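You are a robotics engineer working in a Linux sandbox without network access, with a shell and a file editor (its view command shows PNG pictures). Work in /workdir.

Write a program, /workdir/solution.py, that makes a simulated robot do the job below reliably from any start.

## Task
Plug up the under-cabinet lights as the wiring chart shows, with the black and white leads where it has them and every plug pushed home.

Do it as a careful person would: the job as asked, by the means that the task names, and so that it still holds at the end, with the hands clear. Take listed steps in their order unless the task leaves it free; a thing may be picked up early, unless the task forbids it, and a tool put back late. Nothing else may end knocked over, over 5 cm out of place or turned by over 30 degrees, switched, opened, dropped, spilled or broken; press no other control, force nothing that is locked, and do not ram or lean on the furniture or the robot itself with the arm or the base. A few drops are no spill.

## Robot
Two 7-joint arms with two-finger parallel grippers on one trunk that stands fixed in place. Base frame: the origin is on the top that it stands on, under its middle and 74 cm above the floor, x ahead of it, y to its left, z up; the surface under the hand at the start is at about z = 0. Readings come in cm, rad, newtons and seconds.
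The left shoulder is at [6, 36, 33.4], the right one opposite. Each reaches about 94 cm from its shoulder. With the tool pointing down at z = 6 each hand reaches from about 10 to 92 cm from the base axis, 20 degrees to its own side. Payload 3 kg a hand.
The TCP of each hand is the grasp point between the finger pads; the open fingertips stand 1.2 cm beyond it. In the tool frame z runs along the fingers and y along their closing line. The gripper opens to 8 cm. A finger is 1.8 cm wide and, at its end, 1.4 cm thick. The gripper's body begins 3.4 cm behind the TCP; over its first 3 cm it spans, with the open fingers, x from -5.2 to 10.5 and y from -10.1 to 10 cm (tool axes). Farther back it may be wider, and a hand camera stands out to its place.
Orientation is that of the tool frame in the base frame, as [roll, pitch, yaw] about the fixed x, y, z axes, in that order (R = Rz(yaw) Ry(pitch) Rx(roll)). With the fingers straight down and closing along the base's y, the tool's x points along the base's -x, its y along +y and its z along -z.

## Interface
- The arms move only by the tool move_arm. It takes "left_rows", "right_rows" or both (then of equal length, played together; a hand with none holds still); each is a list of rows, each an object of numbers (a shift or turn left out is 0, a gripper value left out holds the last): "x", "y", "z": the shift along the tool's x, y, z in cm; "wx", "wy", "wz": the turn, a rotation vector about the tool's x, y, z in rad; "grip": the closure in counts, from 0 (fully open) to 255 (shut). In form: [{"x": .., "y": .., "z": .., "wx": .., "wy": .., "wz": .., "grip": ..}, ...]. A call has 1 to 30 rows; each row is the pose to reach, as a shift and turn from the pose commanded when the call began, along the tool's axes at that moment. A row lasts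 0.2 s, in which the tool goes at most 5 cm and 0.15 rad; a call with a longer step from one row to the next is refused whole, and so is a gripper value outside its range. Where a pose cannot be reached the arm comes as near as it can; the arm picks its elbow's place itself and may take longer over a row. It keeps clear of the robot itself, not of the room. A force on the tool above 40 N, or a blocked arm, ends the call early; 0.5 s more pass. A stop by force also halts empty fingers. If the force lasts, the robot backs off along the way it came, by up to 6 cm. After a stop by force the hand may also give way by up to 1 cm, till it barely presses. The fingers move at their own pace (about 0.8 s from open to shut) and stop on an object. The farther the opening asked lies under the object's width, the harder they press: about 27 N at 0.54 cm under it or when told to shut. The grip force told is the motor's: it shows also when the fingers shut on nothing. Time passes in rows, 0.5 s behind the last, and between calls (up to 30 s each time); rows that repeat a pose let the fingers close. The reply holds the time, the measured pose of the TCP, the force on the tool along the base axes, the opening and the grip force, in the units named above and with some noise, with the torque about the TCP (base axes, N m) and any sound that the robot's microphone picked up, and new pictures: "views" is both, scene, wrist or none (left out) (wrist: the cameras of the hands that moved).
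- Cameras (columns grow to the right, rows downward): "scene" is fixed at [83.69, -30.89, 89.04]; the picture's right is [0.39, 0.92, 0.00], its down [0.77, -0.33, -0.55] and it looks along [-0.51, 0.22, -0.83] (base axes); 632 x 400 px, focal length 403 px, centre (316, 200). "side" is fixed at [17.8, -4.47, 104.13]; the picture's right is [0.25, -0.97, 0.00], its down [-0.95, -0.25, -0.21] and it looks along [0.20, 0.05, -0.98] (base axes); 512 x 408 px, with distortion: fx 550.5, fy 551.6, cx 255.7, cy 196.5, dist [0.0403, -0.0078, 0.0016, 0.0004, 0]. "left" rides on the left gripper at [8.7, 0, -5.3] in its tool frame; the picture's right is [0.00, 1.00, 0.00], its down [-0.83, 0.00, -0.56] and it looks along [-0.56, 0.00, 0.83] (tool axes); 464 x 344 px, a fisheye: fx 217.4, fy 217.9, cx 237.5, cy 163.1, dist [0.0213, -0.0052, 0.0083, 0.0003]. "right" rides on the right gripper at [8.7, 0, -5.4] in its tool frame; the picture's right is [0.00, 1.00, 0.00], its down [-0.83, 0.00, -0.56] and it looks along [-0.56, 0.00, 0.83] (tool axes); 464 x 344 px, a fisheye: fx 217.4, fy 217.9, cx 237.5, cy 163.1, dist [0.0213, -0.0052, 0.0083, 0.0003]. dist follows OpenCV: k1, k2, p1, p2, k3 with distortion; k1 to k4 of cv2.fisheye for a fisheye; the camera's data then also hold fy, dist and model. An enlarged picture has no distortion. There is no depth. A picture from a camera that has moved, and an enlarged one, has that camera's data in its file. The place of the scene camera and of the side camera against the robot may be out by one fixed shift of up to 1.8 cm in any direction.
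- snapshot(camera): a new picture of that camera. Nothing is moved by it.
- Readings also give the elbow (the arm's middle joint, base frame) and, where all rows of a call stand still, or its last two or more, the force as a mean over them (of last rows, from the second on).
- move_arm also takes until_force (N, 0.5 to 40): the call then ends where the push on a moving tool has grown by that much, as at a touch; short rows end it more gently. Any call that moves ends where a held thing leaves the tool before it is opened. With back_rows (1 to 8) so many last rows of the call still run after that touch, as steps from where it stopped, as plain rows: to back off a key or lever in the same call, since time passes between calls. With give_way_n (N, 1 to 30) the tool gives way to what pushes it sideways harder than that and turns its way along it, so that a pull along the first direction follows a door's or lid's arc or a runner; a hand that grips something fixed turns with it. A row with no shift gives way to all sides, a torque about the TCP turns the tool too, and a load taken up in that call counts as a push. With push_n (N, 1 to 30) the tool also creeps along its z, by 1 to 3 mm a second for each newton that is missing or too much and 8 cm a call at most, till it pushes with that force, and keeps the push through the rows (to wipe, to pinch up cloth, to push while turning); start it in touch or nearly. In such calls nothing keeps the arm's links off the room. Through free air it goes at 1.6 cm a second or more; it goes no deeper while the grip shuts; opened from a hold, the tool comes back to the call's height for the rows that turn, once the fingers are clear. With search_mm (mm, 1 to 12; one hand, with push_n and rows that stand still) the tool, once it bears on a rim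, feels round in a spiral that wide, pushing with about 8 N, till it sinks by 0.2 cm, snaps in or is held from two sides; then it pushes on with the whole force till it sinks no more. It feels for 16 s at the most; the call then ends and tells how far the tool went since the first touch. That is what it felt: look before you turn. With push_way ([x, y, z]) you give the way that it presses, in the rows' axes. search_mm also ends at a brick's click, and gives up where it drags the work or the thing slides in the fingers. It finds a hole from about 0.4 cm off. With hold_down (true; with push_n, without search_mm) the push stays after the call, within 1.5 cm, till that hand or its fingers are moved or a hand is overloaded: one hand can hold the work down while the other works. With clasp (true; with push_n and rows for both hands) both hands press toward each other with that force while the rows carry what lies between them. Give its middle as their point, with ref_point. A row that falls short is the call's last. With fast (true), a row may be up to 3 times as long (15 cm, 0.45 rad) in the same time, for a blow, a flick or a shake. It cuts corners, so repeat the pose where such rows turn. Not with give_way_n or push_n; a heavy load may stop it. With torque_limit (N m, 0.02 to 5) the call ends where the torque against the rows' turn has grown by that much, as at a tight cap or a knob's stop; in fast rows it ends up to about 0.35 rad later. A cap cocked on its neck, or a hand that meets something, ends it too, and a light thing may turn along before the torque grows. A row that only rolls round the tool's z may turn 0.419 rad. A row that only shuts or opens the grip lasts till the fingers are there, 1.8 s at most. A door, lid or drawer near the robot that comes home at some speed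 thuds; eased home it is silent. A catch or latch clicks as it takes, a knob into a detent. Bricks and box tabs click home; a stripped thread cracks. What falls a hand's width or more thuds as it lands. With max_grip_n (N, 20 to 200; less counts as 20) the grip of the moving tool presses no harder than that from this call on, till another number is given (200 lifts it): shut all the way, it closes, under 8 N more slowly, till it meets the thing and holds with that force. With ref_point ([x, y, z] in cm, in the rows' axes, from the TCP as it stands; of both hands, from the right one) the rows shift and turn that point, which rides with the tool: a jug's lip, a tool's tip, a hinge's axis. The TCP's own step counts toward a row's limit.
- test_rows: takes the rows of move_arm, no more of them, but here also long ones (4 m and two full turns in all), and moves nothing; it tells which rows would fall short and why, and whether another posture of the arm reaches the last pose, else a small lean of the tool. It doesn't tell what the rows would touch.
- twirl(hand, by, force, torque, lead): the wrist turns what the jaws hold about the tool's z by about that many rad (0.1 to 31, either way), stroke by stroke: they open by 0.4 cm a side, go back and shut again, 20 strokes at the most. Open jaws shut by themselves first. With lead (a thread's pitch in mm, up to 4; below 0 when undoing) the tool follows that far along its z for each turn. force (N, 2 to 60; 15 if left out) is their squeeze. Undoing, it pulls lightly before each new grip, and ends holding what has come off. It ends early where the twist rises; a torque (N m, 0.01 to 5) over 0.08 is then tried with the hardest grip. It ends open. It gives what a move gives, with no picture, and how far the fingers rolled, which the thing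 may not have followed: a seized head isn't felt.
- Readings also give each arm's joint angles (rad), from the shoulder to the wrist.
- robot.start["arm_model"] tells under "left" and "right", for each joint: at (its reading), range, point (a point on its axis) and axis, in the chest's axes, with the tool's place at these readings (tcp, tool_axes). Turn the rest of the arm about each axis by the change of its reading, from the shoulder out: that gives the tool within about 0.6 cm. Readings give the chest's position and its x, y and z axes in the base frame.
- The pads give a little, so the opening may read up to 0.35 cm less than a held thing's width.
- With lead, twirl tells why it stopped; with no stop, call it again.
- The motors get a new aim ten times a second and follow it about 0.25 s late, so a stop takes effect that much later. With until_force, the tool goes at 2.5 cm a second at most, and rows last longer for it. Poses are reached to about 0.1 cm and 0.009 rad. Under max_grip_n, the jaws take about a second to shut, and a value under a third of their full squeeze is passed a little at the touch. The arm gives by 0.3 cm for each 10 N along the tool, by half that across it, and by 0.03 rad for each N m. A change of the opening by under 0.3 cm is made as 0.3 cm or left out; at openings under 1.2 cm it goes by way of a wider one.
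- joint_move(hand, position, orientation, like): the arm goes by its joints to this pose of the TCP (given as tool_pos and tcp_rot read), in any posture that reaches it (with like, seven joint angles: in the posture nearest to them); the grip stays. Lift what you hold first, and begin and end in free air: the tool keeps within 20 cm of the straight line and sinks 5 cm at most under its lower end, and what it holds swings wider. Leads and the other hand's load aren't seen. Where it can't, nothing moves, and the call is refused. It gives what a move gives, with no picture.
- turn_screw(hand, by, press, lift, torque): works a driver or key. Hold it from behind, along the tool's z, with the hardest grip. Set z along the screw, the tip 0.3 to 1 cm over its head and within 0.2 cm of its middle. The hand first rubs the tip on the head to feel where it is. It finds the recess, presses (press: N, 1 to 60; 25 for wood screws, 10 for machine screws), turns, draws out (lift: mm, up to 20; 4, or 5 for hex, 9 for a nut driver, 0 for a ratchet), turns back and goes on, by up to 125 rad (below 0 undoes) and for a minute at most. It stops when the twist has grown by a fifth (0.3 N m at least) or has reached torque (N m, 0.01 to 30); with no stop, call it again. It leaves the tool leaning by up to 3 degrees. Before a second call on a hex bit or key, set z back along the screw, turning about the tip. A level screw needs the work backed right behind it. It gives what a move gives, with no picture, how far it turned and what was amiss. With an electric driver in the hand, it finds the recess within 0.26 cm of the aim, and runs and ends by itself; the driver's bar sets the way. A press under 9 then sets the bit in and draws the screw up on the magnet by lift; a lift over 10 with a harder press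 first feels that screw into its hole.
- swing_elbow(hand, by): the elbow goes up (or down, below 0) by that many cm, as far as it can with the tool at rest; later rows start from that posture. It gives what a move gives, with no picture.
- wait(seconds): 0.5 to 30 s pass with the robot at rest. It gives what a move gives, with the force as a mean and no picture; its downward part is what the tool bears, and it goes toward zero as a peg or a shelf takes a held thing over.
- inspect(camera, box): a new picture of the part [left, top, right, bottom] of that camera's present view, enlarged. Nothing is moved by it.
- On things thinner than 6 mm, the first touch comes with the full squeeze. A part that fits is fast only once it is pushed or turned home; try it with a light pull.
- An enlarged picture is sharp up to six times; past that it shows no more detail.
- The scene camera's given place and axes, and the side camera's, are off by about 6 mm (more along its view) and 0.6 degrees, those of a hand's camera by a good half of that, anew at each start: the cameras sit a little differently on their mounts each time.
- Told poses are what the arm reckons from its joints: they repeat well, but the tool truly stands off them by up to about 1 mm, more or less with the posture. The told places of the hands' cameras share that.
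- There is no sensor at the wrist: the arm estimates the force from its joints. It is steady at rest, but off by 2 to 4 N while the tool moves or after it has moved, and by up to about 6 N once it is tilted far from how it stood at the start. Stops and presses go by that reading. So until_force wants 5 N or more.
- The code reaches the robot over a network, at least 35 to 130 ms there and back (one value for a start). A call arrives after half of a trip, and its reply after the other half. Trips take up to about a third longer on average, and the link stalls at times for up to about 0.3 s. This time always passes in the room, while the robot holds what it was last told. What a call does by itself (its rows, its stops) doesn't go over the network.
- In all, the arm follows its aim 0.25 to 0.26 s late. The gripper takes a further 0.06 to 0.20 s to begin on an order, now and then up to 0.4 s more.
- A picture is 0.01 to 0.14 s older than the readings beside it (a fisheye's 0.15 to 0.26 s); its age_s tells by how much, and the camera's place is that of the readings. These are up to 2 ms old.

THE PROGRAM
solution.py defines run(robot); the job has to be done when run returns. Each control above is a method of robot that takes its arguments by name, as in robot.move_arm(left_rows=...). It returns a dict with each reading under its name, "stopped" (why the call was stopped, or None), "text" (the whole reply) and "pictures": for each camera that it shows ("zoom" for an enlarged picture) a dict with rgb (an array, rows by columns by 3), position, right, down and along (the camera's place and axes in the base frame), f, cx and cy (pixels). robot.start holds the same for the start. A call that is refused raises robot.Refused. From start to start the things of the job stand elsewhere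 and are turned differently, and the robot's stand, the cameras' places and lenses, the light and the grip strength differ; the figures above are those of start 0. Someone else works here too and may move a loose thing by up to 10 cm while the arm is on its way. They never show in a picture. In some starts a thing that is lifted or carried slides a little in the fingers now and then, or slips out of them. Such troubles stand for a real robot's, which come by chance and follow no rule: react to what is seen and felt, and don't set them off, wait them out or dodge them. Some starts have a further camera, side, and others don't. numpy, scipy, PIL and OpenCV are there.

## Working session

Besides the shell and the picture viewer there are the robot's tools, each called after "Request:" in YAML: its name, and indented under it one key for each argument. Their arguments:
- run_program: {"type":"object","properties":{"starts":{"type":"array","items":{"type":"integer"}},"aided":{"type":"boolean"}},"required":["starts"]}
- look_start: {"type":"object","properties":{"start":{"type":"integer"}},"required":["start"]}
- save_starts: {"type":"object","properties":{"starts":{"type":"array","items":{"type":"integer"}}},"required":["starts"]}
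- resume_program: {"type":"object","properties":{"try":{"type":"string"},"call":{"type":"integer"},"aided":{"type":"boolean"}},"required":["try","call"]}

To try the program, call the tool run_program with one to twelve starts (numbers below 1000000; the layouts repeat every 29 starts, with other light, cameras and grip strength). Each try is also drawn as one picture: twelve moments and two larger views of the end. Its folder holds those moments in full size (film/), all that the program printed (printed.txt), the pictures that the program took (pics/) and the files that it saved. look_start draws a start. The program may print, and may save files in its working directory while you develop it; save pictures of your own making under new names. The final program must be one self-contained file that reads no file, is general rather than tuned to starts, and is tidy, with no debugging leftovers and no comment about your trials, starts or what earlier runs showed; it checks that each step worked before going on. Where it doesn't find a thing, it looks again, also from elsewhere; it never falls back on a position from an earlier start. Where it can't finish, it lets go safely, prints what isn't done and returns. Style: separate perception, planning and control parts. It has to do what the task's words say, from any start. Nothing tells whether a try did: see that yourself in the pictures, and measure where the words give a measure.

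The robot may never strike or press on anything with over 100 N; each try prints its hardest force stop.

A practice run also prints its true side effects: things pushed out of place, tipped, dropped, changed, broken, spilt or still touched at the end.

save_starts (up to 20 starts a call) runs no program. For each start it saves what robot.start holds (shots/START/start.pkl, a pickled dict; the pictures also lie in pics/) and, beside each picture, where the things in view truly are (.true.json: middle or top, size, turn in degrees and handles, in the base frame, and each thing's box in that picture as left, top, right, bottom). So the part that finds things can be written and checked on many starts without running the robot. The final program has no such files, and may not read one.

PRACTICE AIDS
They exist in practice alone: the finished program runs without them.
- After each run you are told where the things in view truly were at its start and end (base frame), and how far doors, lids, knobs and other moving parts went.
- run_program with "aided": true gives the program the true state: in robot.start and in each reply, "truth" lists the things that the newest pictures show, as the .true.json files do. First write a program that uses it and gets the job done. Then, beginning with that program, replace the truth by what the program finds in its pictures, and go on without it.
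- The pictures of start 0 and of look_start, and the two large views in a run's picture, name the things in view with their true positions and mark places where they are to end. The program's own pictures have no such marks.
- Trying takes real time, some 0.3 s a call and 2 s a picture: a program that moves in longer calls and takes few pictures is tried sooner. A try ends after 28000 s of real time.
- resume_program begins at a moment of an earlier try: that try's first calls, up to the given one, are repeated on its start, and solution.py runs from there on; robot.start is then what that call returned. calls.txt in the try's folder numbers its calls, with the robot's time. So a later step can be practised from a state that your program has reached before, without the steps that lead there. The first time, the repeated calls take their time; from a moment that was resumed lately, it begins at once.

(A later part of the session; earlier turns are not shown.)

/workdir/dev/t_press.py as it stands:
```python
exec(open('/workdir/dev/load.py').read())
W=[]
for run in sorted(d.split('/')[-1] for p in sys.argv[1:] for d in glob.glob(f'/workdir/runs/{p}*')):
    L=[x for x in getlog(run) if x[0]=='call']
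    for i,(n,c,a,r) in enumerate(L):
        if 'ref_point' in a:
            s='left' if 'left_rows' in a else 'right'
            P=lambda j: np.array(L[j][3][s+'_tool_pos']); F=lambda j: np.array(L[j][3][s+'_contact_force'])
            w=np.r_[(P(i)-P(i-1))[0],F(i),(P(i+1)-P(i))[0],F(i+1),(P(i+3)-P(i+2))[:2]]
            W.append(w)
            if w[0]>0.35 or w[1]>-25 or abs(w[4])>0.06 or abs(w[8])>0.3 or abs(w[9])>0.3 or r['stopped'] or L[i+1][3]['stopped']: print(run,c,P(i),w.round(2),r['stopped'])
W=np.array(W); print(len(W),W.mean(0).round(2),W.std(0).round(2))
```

Request:
run_program:
  starts: [156,157,158,159,160,161,162,163,164,165,166,167]

```text
start 156: the program ran to its end; ended at 781 s after 373 calls; force stops 0; side effects: none; picture: runs/040_start156/film.png
truly, at the start (base frame, cm): black lead middle [27.3, 27.8, 0.3]; black plug middle [39.0, 27.7, 0.7], turned -108.0 degrees; black plug middle [36.8, 21.1, 0.7], turned -108.0 degrees; black lead middle [29.4, 1.6, 0.4]; black plug middle [39.8, 7.0, 0.7], turned -79.0 degrees; black plug middle [40.8, 0.1, 0.7], turned -82.0 degrees; white lead middle [26.0, -4.7, 0.3]; white plug middle [37.5, -6.6, 0.7], turned -115.0 degrees; white plug middle [34.4, -12.8, 0.7], turned -117.0 degrees; white lead middle [31.4, -16.3, 0.4]; white plug middle [41.5, -13.0, 0.7], turned -81.0 degrees; white plug middle [42.6, -19.9, 0.7], turned -81.0 degrees; white lead middle [24.7, -25.4, 0.3]; white plug middle [36.2, -26.6, 0.7], turned -113.0 degrees; white plug middle [33.5, -33.1, 0.7], turned -113.0 degrees; white lead middle [33.3, -36.0, 0.3]
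truly, at the end (base frame, cm): black lead middle [36.2, 27.4, 1.6]; black plug middle [47.0, 31.5, 3.5], turned -90.0 degrees; black plug middle [47.0, 23.0, 3.5], turned -90.0 degrees; black lead middle [36.6, 9.7, 1.6]; black plug middle [47.1, 18.0, 3.5], turned -90.0 degrees; black plug middle [47.1, 1.7, 3.5], turned -90.0 degrees; white lead middle [36.5, 2.3, 1.6]; white plug middle [47.1, 10.0, 3.5], turned -90.0 degrees; white plug middle [47.1, -3.1, 3.5], turned -89.0 degrees; white lead middle [36.8, -13.3, 1.6]; white plug middle [47.1, -7.9, 3.5], turned -90.0 degrees; white plug middle [47.1, -21.0, 3.5], turned -90.0 degrees; white lead middle [36.7, -20.9, 1.7]; white plug middle [47.1, -12.7, 3.5], turned -90.0 degrees; white plug middle [47.1, -29.5, 3.5], turned -90.0 degrees; white lead middle [38.9, -46.9, 1.7]
The plug for SPLITTER B needs another try: the fingers don't hold the cord: they are 0.00 cm apart
Every plug is home.

start 157: the program ran to its end; ended at 792 s after 390 calls; force stops 0; side effects: none; picture: runs/040_start157/film.png
truly, at the start (base frame, cm): black lead middle [23.7, 35.7, 0.3]; black plug middle [33.9, 41.2, 0.7], turned -79.0 degrees; black plug middle [35.2, 34.3, 0.7], turned -79.0 degrees; black lead middle [24.2, 23.7, 0.3]; black plug middle [35.7, 25.3, 0.7], turned -100.0 degrees; black plug middle [34.5, 18.4, 0.7], turned -100.0 degrees; white lead middle [28.2, 6.0, 0.3]; white plug middle [37.6, 12.7, 0.7], turned -71.0 degrees; white plug middle [39.8, 6.2, 0.7], turned -77.0 degrees; white lead middle [27.3, -0.3, 0.4]; white plug middle [38.9, 1.0, 0.7], turned -100.0 degrees; white plug middle [37.3, -5.8, 0.7], turned -104.0 degrees; white lead middle [28.7, -10.4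, 0.3]; white plug middle [40.3, -11.2, 0.7], turned -111.0 degrees; white plug middle [37.7, -17.7, 0.7], turned -111.0 degrees; white lead middle [32.2, -37.1, 0.3]
truly, at the end (base frame, cm): black lead middle [36.2, 37.8, 1.6]; black plug middle [47.0, 41.5, 3.4], turned -90.0 degrees; black plug middle [47.1, 33.0, 3.4], turned -90.0 degrees; black lead middle [36.6, 20.0, 1.7]; black plug middle [47.0, 28.0, 3.4], turned -90.0 degrees; black plug middle [47.1, 11.7, 3.5], turned -90.0 degrees; white lead middle [36.4, 13.5, 1.6]; white plug middle [47.1, 20.0, 3.5], turned -90.0 degrees; white plug middle [47.1, 6.9, 3.5], turned -90.0 degrees; white lead middle [36.4, -4.3, 1.7]; white plug middle [47.1, 2.1, 3.5], turned -90.0 degrees; white plug middle [47.1, -11.0, 3.5], turned -90.0 degrees; white lead middle [36.7, -11.1, 1.6]; white plug middle [47.1, -2.7, 3.5], turned -90.0 degrees; white plug middle [47.1, -19.5, 3.5], turned -90.0 degrees; white lead middle [36.2, -31.5, 1.6]
The plug for SPLITTER IN needs another try: the fingers don't hold the cord: they are 0.00 cm apart
Every plug is home.

start 158: the program ran to its end; ended at 772 s after 377 calls; force stops 0; side effects: none; picture: runs/040_start158/film.png
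truly, at the start (base frame, cm): black lead middle [23.9, 39.7, 0.3]; black plug middle [34.9, 43.4, 0.7], turned -89.0 degrees; black plug middle [35.0, 36.4, 0.7], turned -89.0 degrees; black lead middle [26.7, 20.4, 0.3]; black plug middle [34.8, 28.7, 0.7], turned -62.0 degrees; black plug middle [38.1, 22.5, 0.7], turned -62.0 degrees; white lead middle [26.3, 8.3, 0.3]; white plug middle [35.7, 15.2, 0.7], turned -71.0 degrees; white plug middle [37.9, 8.6, 0.7], turned -71.0 degrees; white lead middle [29.1, 2.2, 0.3]; white plug middle [40.6, 2.2, 0.7], turned -103.0 degrees; white plug middle [38.6, -4.4, 0.7], turned -106.0 degrees; white lead middle [20.4, -4.6, 0.3]; white plug middle [31.4, -0.7, 0.7], turned -90.0 degrees; white plug middle [31.6, -7.8, 0.7], turned -88.0 degrees; white lead middle [29.0, -26.7, 0.3]
truly, at the end (base frame, cm): black lead middle [36.2, 41.9, 1.6]; black plug middle [47.0, 46.5, 3.4], turned -89.0 degrees; black plug middle [47.0, 38.0, 3.4], turned -90.0 degrees; black lead middle [36.6, 24.9, 1.5]; black plug middle [47.0, 33.0, 3.5], turned -90.0 degrees; black plug middle [47.0, 16.7, 3.4], turned -90.0 degrees; white lead middle [36.8, 16.5, 1.6]; white plug middle [47.0, 25.0, 3.5], turned -89.0 degrees; white plug middle [47.1, 11.9, 3.5], turned -90.0 degrees; white lead middle [37.4, 3.0, 1.4]; white plug middle [47.1, 7.1, 3.5], turned -90.0 degrees; white plug middle [47.1, -6.0, 3.5], turned -91.0 degrees; white lead middle [36.9, -6.8, 1.6]; white plug middle [47.1, 2.3, 3.5], turned -90.0 degrees; white plug middle [47.1, -14.5, 3.4], turned -90.0 degrees; white lead middle [36.2, -26.4, 1.6]
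Every plug is home.

start 159: the program ran to its end; ended at 767 s after 358 calls; force stops 0; side effects: none; picture: runs/040_start159/film.png
truly, at the start (base frame, cm): black lead middle [31.8, 49.0, 0.3]; black plug middle [43.3, 50.8, 0.7], turned -99.0 degrees; black plug middle [42.2, 43.9, 0.7], turned -99.0 degrees; black lead middle [28.1, 34.6, 0.3]; black plug middle [39.7, 35.0, 0.7], turned -106.0 degrees; black plug middle [37.8, 28.2, 0.7], turned -106.0 degrees; white lead middle [30.1, 14.8, 0.4]; white plug middle [40.6, 20.8, 0.7], turned -76.0 degrees; white plug middle [41.3, 13.7, 0.7], turned -75.0 degrees; white lead middle [24.2, 6.7, 0.3]; white plug middle [35.3, 9.1, 0.7], turned -98.0 degrees; white plug middle [35.0, 2.2, 0.7], turned -95.0 degrees; white lead middle [28.8, -9.0, 0.3]; white plug middle [40.2, -6.7, 0.7], turned -96.0 degrees; white plug middle [39.4, -13.7, 0.7], turned -96.0 degrees; white lead middle [29.4, -22.1, 0.3]
truly, at the end (base frame, cm): black lead middle [36.2, 47.4, 1.6]; black plug middle [47.1, 51.5, 3.5], turned -90.0 degrees; black plug middle [47.1, 43.0, 3.5], turned -90.0 degrees; black lead middle [36.6, 29.9, 1.6]; black plug middle [47.1, 38.0, 3.5], turned -90.0 degrees; black plug middle [47.0, 21.7, 3.4], turned -90.0 degrees; white lead middle [36.5, 22.4, 1.4]; white plug middle [47.0, 30.0, 3.4], turned -90.0 degrees; white plug middle [47.1, 16.9, 3.5], turned -90.0 degrees; white lead middle [36.6, 6.1, 1.6]; white plug middle [47.1, 12.1, 3.5], turned -90.0 degrees; white plug middle [47.1, -1.0, 3.5], turned -90.0 degrees; white lead middle [36.7, -1.0, 1.7]; white plug middle [47.1, 7.3, 3.5], turned -90.0 degrees; white plug middle [47.1, -9.5, 3.5], turned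 -90.0 degrees; white lead middle [36.2, -22.1, 1.6]
Every plug is home.

start 160: the program ran to its end; ended at 726 s after 348 calls; force stops 0; side effects: none; picture: runs/040_start160/film.png
truly, at the start (base frame, cm): black lead middle [17.4, 11.1, 0.3]; black plug middle [28.8, 11.7, 0.7], turned -106.0 degrees; black plug middle [27.1, 4.3, 0.7], turned -106.0 degrees; black lead middle [29.6, 3.3, 0.3]; black plug middle [38.9, 10.1, 0.7], turned -71.0 degrees; black plug middle [41.2, 3.5, 0.7], turned -71.0 degrees; white lead middle [24.5, -8.1, 0.3]; white plug middle [36.6, -8.9, 0.7], turned -111.0 degrees; white plug middle [33.1, -15.4, 0.7], turned -108.0 degrees; white lead middle [31.6, -16.8, 0.3]; white plug middle [43.1, -18.8, 0.7], turned -118.0 degrees; white plug middle [39.8, -25.0, 0.7], turned -118.0 degrees; white lead middle [26.9, -39.8, 0.3]; white plug middle [37.7, -37.4, 0.7], turned -88.0 degrees; white plug middle [38.0, -44.4, 0.7], turned -88.0 degrees; white lead middle [17.3, -52.2, 0.3]
truly, at the end (base frame, cm): black lead middle [36.2, 17.5, 1.6]; black plug middle [47.0, 21.5, 3.4], turned -90.0 degrees; black plug middle [47.0, 13.0, 3.4], turned -90.0 degrees; black lead middle [36.6, -0.3, 1.7]; black plug middle [47.1, 8.0, 3.5], turned -90.0 degrees; black plug middle [47.1, -8.3, 3.5], turned -90.0 degrees; white lead middle [36.4, -6.4, 1.6]; white plug middle [47.1, 0.0, 3.5], turned -90.0 degrees; white plug middle [47.1, -13.1, 3.5], turned -90.0 degrees; white lead middle [36.4, -23.6, 1.6]; white plug middle [47.1, -17.9, 3.5], turned -90.0 degrees; white plug middle [47.1, -31.0, 3.5], turned -90.0 degrees; white lead middle [36.7, -30.5, 1.7]; white plug middle [47.1, -22.7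, 3.5], turned -90.0 degrees; white plug middle [47.1, -39.5, 3.5], turned -90.0 degrees; white lead middle [36.2, -52.0, 1.6]
Every plug is home.

start 161: the program ran to its end; ended at 685 s after 340 calls; force stops 0; side effects: none; picture: runs/040_start161/film.png
truly, at the start (base frame, cm): black lead middle [30.8, 32.6, 0.3]; black plug middle [41.9, 35.8, 0.7], turned -92.0 degrees; black plug middle [41.7, 28.8, 0.7], turned -92.0 degrees; black lead middle [32.1, 29.9, 0.3]; black plug middle [43.5, 32.4, 0.7], turned -95.0 degrees; black plug middle [42.9, 25.4, 0.7], turned -95.0 degrees; white lead middle [28.1, 9.0, 0.3]; white plug middle [36.5, 17.0, 0.7], turned -64.0 degrees; white plug middle [39.6, 10.7, 0.7], turned -64.0 degrees; white lead middle [32.0, -6.9, 0.6]; white plug middle [39.4, 1.9, 0.7], turned -60.0 degrees; white plug middle [42.9, -4.2, 0.7], turned -60.0 degrees; white lead middle [24.9, -6.3, 0.3]; white plug middle [36.5, -7.1, 0.7], turned -111.0 degrees; white plug middle [34.0, -13.6, 0.7], turned -111.0 degrees; white lead middle [27.9, -18.6, 0.3]
truly, at the end (base frame, cm): black lead middle [36.7, 39.9, 1.6]; black plug middle [47.0, 46.5, 3.5], turned -90.0 degrees; black plug middle [47.0, 38.0, 3.5], turned -90.0 degrees; black lead middle [37.3, 27.3, 1.6]; black plug middle [47.1, 33.0, 3.5], turned -90.0 degrees; black plug middle [47.0, 16.7, 3.4], turned -90.0 degrees; white lead middle [36.4, 18.3, 1.6]; white plug middle [47.1, 25.0, 3.5], turned -90.0 degrees; white plug middle [47.1, 11.9, 3.5], turned -90.0 degrees; white lead middle [36.5, 0.3, 1.6]; white plug middle [47.1, 7.1, 3.5], turned -90.0 degrees; white plug middle [47.1, -6.0, 3.4], turned -90.0 degrees; white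 lead middle [36.7, -6.1, 1.6]; white plug middle [47.1, 2.3, 3.5], turned -90.0 degrees; white plug middle [47.1, -14.5, 3.5], turned -90.0 degrees; white lead middle [36.2, -26.5, 1.6]
Every plug is home.

start 162: the program ran to its end; ended at 767 s after 369 calls; force stops 0; side effects: none; picture: runs/040_start162/film.png
truly, at the start (base frame, cm): black lead middle [18.8, 19.2, 0.3]; black plug middle [30.4, 19.7, 0.7], turned -105.0 degrees; black plug middle [28.6, 13.0, 0.7], turned -105.0 degrees; black lead middle [29.9, 7.0, 0.3]; black plug middle [41.4, 5.8, 0.7], turned -113.0 degrees; black plug middle [38.7, -0.6, 0.7], turned -113.0 degrees; white lead middle [32.2, -15.2, 0.3]; white plug middle [42.2, -9.2, 0.7], turned -76.0 degrees; white plug middle [43.8, -16.0, 0.7], turned -76.0 degrees; white lead middle [28.9, -24.5, 0.3]; white plug middle [39.8, -20.4, 0.7], turned -87.0 degrees; white plug middle [40.1, -27.4, 0.7], turned -88.0 degrees; white lead middle [24.3, -29.1, 0.3]; white plug middle [35.4, -32.7, 0.7], turned -125.0 degrees; white plug middle [31.3, -38.4, 0.7], turned -125.0 degrees; white lead middle [30.9, -43.5, 0.3]
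truly, at the end (base frame, cm): black lead middle [36.4, 18.8, 1.7]; black plug middle [47.1, 21.5, 3.5], turned -90.0 degrees; black plug middle [47.1, 13.0, 3.5], turned -90.0 degrees; black lead middle [36.6, -0.1, 1.7]; black plug middle [47.1, 8.0, 3.5], turned -90.0 degrees; black plug middle [47.1, -8.3, 3.5], turned -90.0 degrees; white lead middle [36.4, -6.7, 1.6]; white plug middle [47.1, 0.0, 3.5], turned -90.0 degrees; white plug middle [47.1, -13.1, 3.5], turned -90.0 degrees; white lead middle [36.4, -24.5, 1.7]; white plug middle [47.1, -17.9, 3.5], turned -90.0 degrees; white plug middle [47.1, -31.0, 3.5], turned -90.0 degrees; white lead middle [36.7, -30.7, 1.6]; white plug middle [47.1, -22.7, 3.5], turned -90.0 degrees; white plug middle [47.1, -39.5, 3.5], turned -90.0 degrees; white lead middle [36.3, -52.8, 1.7]
Every plug is home.

start 163: the program ran to its end; ended at 681 s after 322 calls; force stops 1, the hardest at 40 N; side effects: none; picture: runs/040_start163/film.png
truly, at the start (base frame, cm): black lead middle [31.5, 35.8, 0.3]; black plug middle [38.9, 44.8, 0.7], turned -57.0 degrees; black plug middle [42.7, 38.9, 0.7], turned -57.0 degrees; black lead middle [25.1, 17.4, 0.4]; black plug middle [35.9, 21.6, 0.7], turned -86.0 degrees; black plug middle [36.3, 14.6, 0.7], turned -86.0 degrees; white lead middle [31.7, 15.2, 0.3]; white plug middle [43.0, 18.0, 0.7], turned -94.0 degrees; white plug middle [42.5, 11.0, 0.7], turned -94.0 degrees; white lead middle [31.2, -3.0, 0.3]; white plug middle [42.3, 0.5, 0.7], turned -90.0 degrees; white plug middle [42.2, -6.5, 0.7], turned -90.0 degrees; white lead middle [24.3, -8.6, 0.4]; white plug middle [35.7, -10.8, 0.7], turned -118.0 degrees; white plug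 middle [32.3, -17.0, 0.7], turned -119.0 degrees; white lead middle [24.1, -24.4, 0.3]
truly, at the end (base frame, cm): black lead middle [36.2, 42.5, 1.6]; black plug middle [47.1, 46.5, 3.5], turned -90.0 degrees; black plug middle [47.1, 38.0, 3.5], turned -90.0 degrees; black lead middle [36.6, 24.8, 1.7]; black plug middle [47.1, 33.0, 3.5], turned -90.0 degrees; black plug middle [47.1, 16.7, 3.5], turned -90.0 degrees; white lead middle [36.4, 19.0, 1.6]; white plug middle [47.1, 25.0, 3.5], turned -90.0 degrees; white plug middle [47.1, 11.9, 3.5], turned -90.0 degrees; white lead middle [36.4, 0.4, 1.6]; white plug middle [47.1, 7.1, 3.5], turned -90.0 degrees; white plug middle [47.1, -6.0, 3.5], turned -90.0 degrees; white lead middle [36.7, -6.0, 1.8]; white plug middle [47.1, 2.3, 3.5], turned -90.0 degrees; white plug middle [47.1, -14.5, 3.5], turned -90.0 degrees; white lead middle [36.2, -26.5, 1.6]
Every plug is home.

start 164: the program ran to its end; ended at 725 s after 339 calls; force stops 0; side effects: none; picture: runs/040_start164/film.png
truly, at the start (base frame, cm): black lead middle [30.0, 52.3, 0.3]; black plug middle [41.6, 52.1, 0.7], turned -109.0 degrees; black plug middle [39.4, 45.4, 0.7], turned -109.0 degrees; black lead middle [33.0, 32.1, 0.3]; black plug middle [44.1, 35.6, 0.7], turned -90.0 degrees; black plug middle [44.0, 28.6, 0.7], turned -90.0 degrees; white lead middle [32.3, 22.1, 0.3]; white plug middle [43.8, 23.4, 0.7], turned -101.0 degrees; white plug middle [42.5, 16.5, 0.7], turned -101.0 degrees; white lead middle [26.9, 0.4, 0.3]; white plug middle [37.3, 5.9, 0.7], turned -70.0 degrees; white plug middle [38.1, -0.7, 0.7], turned -79.0 degrees; white lead middle [29.2, -10.2, 0.3]; white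 plug middle [40.0, -6.4, 0.7], turned -84.0 degrees; white plug middle [40.5, -13.4, 0.7], turned -89.0 degrees; white lead middle [19.4, -11.7, 0.3]
truly, at the end (base frame, cm): black lead middle [36.2, 47.1, 1.6]; black plug middle [47.1, 51.5, 3.5], turned -90.0 degrees; black plug middle [47.0, 43.0, 3.4], turned -90.0 degrees; black lead middle [36.7, 29.2, 1.7]; black plug middle [47.1, 38.0, 3.5], turned -90.0 degrees; black plug middle [47.1, 21.7, 3.4], turned -90.0 degrees; white lead middle [36.4, 23.3, 1.6]; white plug middle [47.1, 30.0, 3.5], turned -90.0 degrees; white plug middle [47.1, 16.9, 3.5], turned -90.0 degrees; white lead middle [36.4, 5.4, 1.6]; white plug middle [47.1, 12.1, 3.5], turned -90.0 degrees; white plug middle [47.1, -1.0, 3.5], turned -90.0 degrees; white lead middle [36.6, -1.3, 1.7]; white plug middle [47.1, 7.3, 3.5], turned -90.0 degrees; white plug middle [47.1, -9.5, 3.4], turned -90.0 degrees; white lead middle [36.2, -22.4, 1.6]
Every plug is home.

start 165: the program ran to its end; ended at 749 s after 360 calls; force stops 0; side effects: none; picture: runs/040_start165/film.png
truly, at the start (base frame, cm): black lead middle [29.7, 29.6, 0.3]; black plug middle [37.3, 37.8, 0.7], turned -54.0 degrees; black plug middle [41.3, 32.1, 0.7], turned -54.0 degrees; black lead middle [22.5, 20.2, 0.3]; black plug middle [33.3, 24.5, 0.7], turned -85.0 degrees; black plug middle [33.8, 17.5, 0.7], turned -84.0 degrees; white lead middle [29.4, 13.3, 0.4]; white plug middle [40.7, 10.8, 0.7], turned -121.0 degrees; white plug middle [37.4, 4.7, 0.7], turned -121.0 degrees; white lead middle [28.5, -6.6, 0.3]; white plug middle [39.5, -3.2, 0.7], turned -90.0 degrees; white plug middle [39.5, -10.2, 0.7], turned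 -90.0 degrees; white lead middle [24.7, -22.4, 0.3]; white plug middle [31.1, -12.6, 0.7], turned -52.0 degrees; white plug middle [35.4, -18.1, 0.7], turned -52.0 degrees; white lead middle [29.1, -26.4, 0.3]
truly, at the end (base frame, cm): black lead middle [36.3, 38.5, 1.6]; black plug middle [47.0, 41.5, 3.4], turned -90.0 degrees; black plug middle [47.0, 33.0, 3.5], turned -90.0 degrees; black lead middle [37.0, 19.3, 1.6]; black plug middle [47.0, 28.0, 3.5], turned -90.0 degrees; black plug middle [47.1, 11.7, 3.5], turned -90.0 degrees; white lead middle [36.4, 13.4, 1.5]; white plug middle [47.0, 20.0, 3.4], turned -90.0 degrees; white plug middle [47.1, 6.9, 3.5], turned -90.0 degrees; white lead middle [36.4, -4.2, 1.4]; white plug middle [47.1, 2.1, 3.5], turned -90.0 degrees; white plug middle [47.0, -11.0, 3.4], turned -90.0 degrees; white lead middle [37.8, -14.1, 1.8]; white plug middle [47.1, -2.7, 3.5], turned -90.0 degrees; white plug middle [47.1, -19.5, 3.5], turned -90.0 degrees; white lead middle [37.3, -28.2, 1.7]
Every plug is home.

start 166: the program ran to its end; ended at 790 s after 383 calls; force stops 0; side effects: none; picture: runs/040_start166/film.png
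truly, at the start (base frame, cm): black lead middle [30.3, 29.4, 0.3]; black plug middle [41.4, 33.0, 0.7], turned -89.0 degrees; black plug middle [41.5, 26.0, 0.7], turned -89.0 degrees; black lead middle [29.7, 12.0, 0.3]; black plug middle [41.2, 13.6, 0.7], turned -100.0 degrees; black plug middle [40.0, 6.7, 0.7], turned -100.0 degrees; white lead middle [30.8, -4.9, 0.3]; white plug middle [40.5, 1.6, 0.7], turned -74.0 degrees; white plug middle [42.4, -5.2, 0.7], turned -74.0 degrees; white lead middle [27.4, -17.8, 0.5]; white plug middle [37.4, -12.3, 0.7], turned -77.0 degrees; white plug middle [38.9, -19.1, 0.7], turned -77.0 degrees; white lead middle [19.3, -16.7, 0.3]; white plug middle [30.4, -13.6, 0.7], turned -92.0 degrees; white plug middle [30.2, -20.6, 0.7], turned -92.0 degrees; white lead middle [29.8, -32.0, 0.3]
truly, at the end (base frame, cm): black lead middle [36.2, 27.0, 1.6]; black plug middle [47.1, 31.5, 3.5], turned -90.0 degrees; black plug middle [47.1, 23.0, 3.5], turned -90.0 degrees; black lead middle [36.6, 9.8, 1.5]; black plug middle [47.1, 18.0, 3.5], turned -90.0 degrees; black plug middle [47.1, 1.7, 3.5], turned -90.0 degrees; white lead middle [36.4, 3.4, 1.7]; white plug middle [47.1, 10.0, 3.5], turned -90.0 degrees; white plug middle [47.1, -3.1, 3.5], turned -90.0 degrees; white lead middle [36.5, -14.1, 1.7]; white plug middle [47.1, -7.9, 3.5], turned -90.0 degrees; white plug middle [47.1, -21.0, 3.5], turned -90.0 degrees; white lead middle [36.7, -21.2, 1.7]; white plug middle [47.1, -12.7, 3.5], turned -90.0 degrees; white plug middle [47.1, -29.5, 3.5], turned -90.0 degrees; white lead middle [36.2, -42.0, 1.7]
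Every plug is home.

start 167: the program ran to its end; ended at 704 s after 323 calls; force stops 0; side effects: none; picture: runs/040_start167/film.png
truly, at the start (base frame, cm): black lead middle [23.4, 22.7, 0.3]; black plug middle [35.0, 22.4, 0.7], turned -109.0 degrees; black plug middle [32.7, 15.8, 0.7], turned -109.0 degrees; black lead middle [22.1, 8.8, 0.3]; black plug middle [33.7, 7.7, 0.7], turned -113.0 degrees; black plug middle [30.9, 1.2, 0.7], turned -113.0 degrees; white lead middle [32.8, 2.3, 0.3]; white plug middle [44.2, 4.4, 0.7], turned -97.0 degrees; white plug middle [43.3, -2.6, 0.7], turned -97.0 degrees; white lead middle [24.7, -8.9, 0.3]; white plug middle [35.9, -6.0, 0.7], turned -93.0 degrees; white plug middle [35.6, -13.0, 0.7], turned -93.0 degrees; white lead middle [30.8, -33.4, 0.3]; white plug middle [39.7, -25.9, 0.7], turned -67.0 degrees; white plug middle [42.4, -32.4, 0.7], turned -67.0 degrees; white lead middle [24.0, -44.5, 0.3]
truly, at the end (base frame, cm): black lead middle [36.2, 27.4, 1.7]; black plug middle [47.1, 31.5, 3.5], turned -90.0 degrees; black plug middle [47.1, 23.0, 3.5], turned -90.0 degrees; black lead middle [36.6, 9.7, 1.7]; black plug middle [47.1, 18.0, 3.5], turned -90.0 degrees; black plug middle [47.1, 1.7, 3.5], turned -90.0 degrees; white lead middle [36.4, 4.0, 1.6]; white plug middle [47.1, 10.0, 3.5], turned -90.0 degrees; white plug middle [47.1, -3.1, 3.5], turned -90.0 degrees; white lead middle [36.4, -14.4, 1.6]; white plug middle [47.1, -7.9, 3.5], turned -90.0 degrees; white plug middle [47.1, -21.0, 3.5], turned -90.0 degrees; white lead middle [36.7, -21.0, 1.7]; white plug middle [47.1, -12.7, 3.5], turned -90.0 degrees; white plug middle [47.1, -29.5,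 3.5], turned -90.0 degrees; white lead middle [36.2, -42.0, 1.7]
Every plug is home.
```

```bash
cd /workdir
python3 dev/t_press.py 040; grep -n -B6 -A4 "passed" runs/040_start163/log.txt | cut -c1-220; for s in 156 157; do grep -B4 "needs another" runs/040_start$s/log.txt | cut -c1-200; done
```

```text
040_start159 198 [47.3  -9.53  4.19] [  0.4  -28.7   -3.8    7.5   -0.02  -3.7    0.4   -0.8    0.2    0.01] None
040_start161 174 [47.44 33.01  4.3 ] [  0.51 -29.     1.1    7.8   -0.02  -2.5    1.    -1.1   -0.04  -0.01] None
040_start161 218 [47.21 24.99  4.26] [  0.35 -28.7    1.2    9.7   -0.02  -4.3    2.     1.3    0.15  -0.01] None
040_start163 131 [ 46.95 -22.49   4.3 ] [-0.02 -0.7  -1.1   1.6   0.01 -3.7  -0.2   2.6  -0.09 -0.02] stopped in row 4 (right hand): the force on the tool passed its limit at 40 N (the readings are from after the stop); the commanded pose is now the measured one
144 [  0.07 -29.87   0.07   9.24  -0.02  -3.95   0.2    0.13   0.03  -0.  ] [0.09 2.64 3.19 1.76 0.01 0.98 1.5  1.54 0.08 0.04]
55-mouth [ 48.37 -22.43   3.49] [-0.02 -0.07 -0.01]
56-126 held_plug [-0.02 -0.01 -0.01] [ 0.  -0.9  0. ]
57-mouth [ 48.39 -22.46   3.49] [-0.01 -0.1  -0.01]
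58-  call 128 right stopped: the force on the tool changed by as much as was asked; the commanded p heard: None [46.15, -22.48, 4.25] F [0.0, -1.7, -0.1] gap 1.22
59-  call 129 right stopped: it sank and bears again, or is held from two sides; the commanded pose heard: None [46.61, -22.52, 4.32] F [5.1, -1.9, 0.8] gap 1.22 [0.33, -0.04, 0.04]
60-  call 130 right stopped: it sank and bears again, or is held from two sides; the commanded pose heard: snap [46.97, -22.49, 4.33] F [1.7, -1.2, 2.4] gap 1.22 [0.34, 0.03, 0.03]
61:  call 131 right stopped: the force on the tool passed its limit at 40 N (the readings are from  heard: None [46.95, -22.49, 4.3] F [-0.7, -1.1, 1.6] gap 1.22
62-  call 132 right stopped: None heard: None [46.96, -22.5, 4.3] F [-3.7, -0.2, 2.6] gap 1.22
63-leads black [4. 6.] [37.5, 39.5]
64-leads white [3. 4. 4. 5.] [39.0, 38.5, 38.0, 38.0]
65-== call 139 step PUCK 3 white right [ 32.3  -32.61] yaw -40 clash 0.0 pitch 0.22 cost -0.17
leads black [3. 4.] [38.5, 38.5]
leads white [2. 3. 5. 8.] [38.0, 38.5, 36.0, 38.5]
== call 229 step SPLITTER B white right [ 46.6  -10.27] yaw -40 clash 0.0 pitch 0.0 cost 2.22 DRAG 14.0 0.0 [-4.58 -6.56]
232 resting_plug [-0.21  0.31  0.  ] [0.  0.  3.6]
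PRINT The plug for SPLITTER B needs another try: the fingers don't hold the cord: they are 0.00 cm apart
leads white [2. 2. 2. 3.] [38.0, 38.5, 38.0, 38.0]
== call 206 step SPLITTER IN black left [34.4  18.24] yaw -10 clash 0.0 pitch 0.0 cost 0.85 DRAG 2.0 0.0 [-4.94  0.8 ]
208 resting_plug [0.08 0.12 0.  ] [0.  0.  0.4]
  call 211 left stopped: the force on the tool changed by as much as was asked; the commanded p heard: None [30.88, 18.91, 1.61] F [-0.1, 1.0, 3.8] gap 1.62
PRINT The plug for SPLITTER IN needs another try: the fingers don't hold the cord: they are 0.00 cm apart
```

```bash
cd /workdir && ls && cat src/p8_hand.py
```

```text
dev
pics
runs
shots
solution.py
src
start0
# ======================================================================================
# Control: one hand
# ======================================================================================

class Mishap(Exception):
    """A step didn't go as planned."""


def closure(gap):
    return int(round(255 * (1 - gap / FULL_GAP)))


def snapped(reply):
    return "snap" in str(reply.get("heard"))


class Hand:
    """One arm with its gripper and camera. `taken_at` is its pose when it took what it holds."""

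    def __init__(self, robot, side):
        self.robot, self.side, self.taken_at = robot, side, None
        self.note(robot.start)
        self.first_joints = self.joints
        self.lens = robot.start["pictures"][side]
        axes = np.column_stack([self.lens[name] for name in ("right", "down", "along")])
        camera = Pose(np.array(self.lens["position"]), Rotation.from_matrix(axes).as_matrix())
        self.mount = self.pose.inverse().then(camera)
        self.shoulder = np.array(robot.start["arm_model"][side]["point"][0]) + robot.start["chest position"]

    def note(self, reply):
        self.pose = Pose(np.array(reply[f"{self.side}_tool_pos"], float),
                         Rotation.from_euler("xyz", reply[f"{self.side}_tcp_rot"]).as_matrix())
        self.gap, self.joints = reply[f"{self.side}_finger_gap"], list(reply[f"{self.side}_joint angles"])
        return reply

    def play(self, rows, **options):
        try:
            return self.note(self.robot.move_arm(**{f"{self.side}_rows": rows}, **options))
        except self.robot.Refused as refusal:
            raise Mishap(f"a move was refused ({refusal})") from refusal

    def move(self, target, stride=4.0, gap=None, guard=None, settle=False):
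        """Go straight to a pose. With a guard, stop at a push of so many newtons. Gives the reply."""
        for _ in range(4):
            poses = route(self.pose, target, self.shoulder, stride)
            rows = [dict(zip(("x", "y", "z", "wx", "wy", "wz"), self.pose.step_to(pose).tolist()))
                    for pose in (poses + 3 * settle * poses[-1:])[:30]]
            if gap is not None:
                rows[0]["grip"] = closure(gap)
            reply = self.play(rows, **({"until_force": guard} if guard else {}))
            if reply["stopped"] or len(poses) <= 30:
                break
        return reply

    def reach(self, target, **options):
        """Like move, but the hand has to get there. It tries on for as long as it gains ground, as
        the force reading alone can stop it."""
        goal, last_miss = within_reach(target, self.shoulder).position, np.inf
        for _ in range(3):
            stopped = self.move(target, **options)["stopped"]
            miss = np.linalg.norm(self.pose.position - goal)
            if miss < (0.25 if stopped else 0.6):
                return
            if miss > last_miss - 0.3:
                break
            last_miss = miss
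        raise Mishap(stopped or "the hand fell short")

    def rise_to(self, height, **options):
        if self.pose.position[2] < height - 0.3:
            self.move(self.pose.at_height(height), **options)

    def swing(self, target):
        """Go by the joints, if the arm can, to a pose in free air, in a posture like the first one."""
        with contextlib.suppress(self.robot.Refused):
            self.note(self.robot.joint_move(
                hand=self.side, position=target.position.tolist(), like=self.first_joints,
                orientation=Rotation.from_matrix(target.axes).as_euler("xyz").tolist()))

    def travel(self, target, **options):
        """Like reach, for an empty hand and a high target: an arm that is stuck goes by its joints."""
        try:
            self.reach(target, **options)
        except Mishap:
            self.rise_to(2 * TRAVEL_HEIGHT)
            self.swing(within_reach(target, self.shoulder))
            self.reach(target, **options)

    def unwind(self):
        """Undo the turn of the upper arm against the shoulder that builds up on round trips."""
        if abs(self.joints[0] - self.joints[2]) > 1.0:
            self.swing(self.pose)

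    def grip(self, gap):
        self.play([{"grip": closure(gap)}, {}])

    def take(self, thing, gaps):
        """Shut the fingers on a thing that keeps them between these two gaps."""
        self.grip(0.0)
        self.taken_at = self.pose
        self.check_hold(thing, gaps)

    def check_hold(self, thing, gaps):
        if not gaps[0] < self.gap < gaps[1]:
            raise Mishap(f"the fingers don't hold the {thing}: they are {self.gap:.2f} cm apart")

    def push(self, way, force, rows, **options):
        return self.play(rows, push_n=force, push_way=(way @ self.pose.axes).tolist(), **options)

    def feel_in(self, way):
        """Push the held plug along a direction, feeling for the hole, till it snaps. It may bind on the way."""
        if not any(snapped(self.push(way, PUSH_FORCE, 2 * [{}], search_mm=6.0)) for _ in range(4)):
            raise Mishap("the plug didn't snap in")

    def press_home(self, way, mouth, square):
        """Press a plug to the bottom of its socket, which lies a little past the snap, and ease off.
        Meanwhile the hand turns about the socket's mouth to the axes of the pose `square`."""
        turn = dict(zip(("wx", "wy", "wz"), self.pose.step_to(square)[3:].tolist()))
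        pressed = self.push(way, PUSH_FORCE, 12 * [turn], ref_point=self.pose.local(mouth).tolist())
        self.push(way, 4.0, 8 * [{}])
        if not pressed["stopped"] and -way @ pressed[f"{self.side}_contact_force"] < 0.7 * PUSH_FORCE:
            raise Mishap("the plug didn't come to bear")

    def release(self):
        self.grip(max(self.gap, 2.2))
        self.taken_at = None
        self.rise_to(self.pose.position[2] + 3.0, stride=1.0)
        self.rise_to(TRAVEL_HEIGHT)

    def aim_camera(self, eye, tilt, gap=FULL_GAP):
        """Put the camera at a place, looking ahead by this angle from straight down."""
        slant = np.arccos(self.mount.axes[2, 2])
        axes = turned(0.0, slant - tilt) @ TOOL_DOWN
        self.travel(Pose(eye - axes @ self.mount.position, axes), gap=gap, settle=True)

    def look(self, points):
        """An enlarged picture that shows these points."""
        camera, lens = self.pose.then(self.mount), self.lens
        seen = camera.local(points)
        angle = np.arctan2(np.linalg.norm(seen[:, :2], axis=1), seen[:, 2])
        bent = angle * np.polyval([*lens["dist"][::-1], 1.0], angle ** 2)
        pixels = unit(seen[:, :2]) * bent[:, None] * [lens["f"], lens["fy"]] + [lens["cx"], lens["cy"]]
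        size = np.array(lens["rgb"].shape[1::-1])
        low = np.clip(pixels.min(0), 0, size - 40)
        box = np.r_[low, np.clip(pixels.max(0), low + 40, size)].astype(int).tolist()
        zoom = self.robot.inspect(camera=self.side, box=box)["pictures"]["zoom"]
        return View(zoom["rgb"], camera, zoom["f"], np.array([zoom["cx"], zoom["cy"]]) - 0.5)

    def look_round(self, point, radius):
        camera = self.pose.then(self.mount)
        way = unit(point - camera.position)
        across = unit(np.cross(way, camera.axes[:, 0]))
        spokes = np.array([across, np.cross(way, across)])
        return self.look(point + radius * np.vstack([spokes, -spokes]))
```

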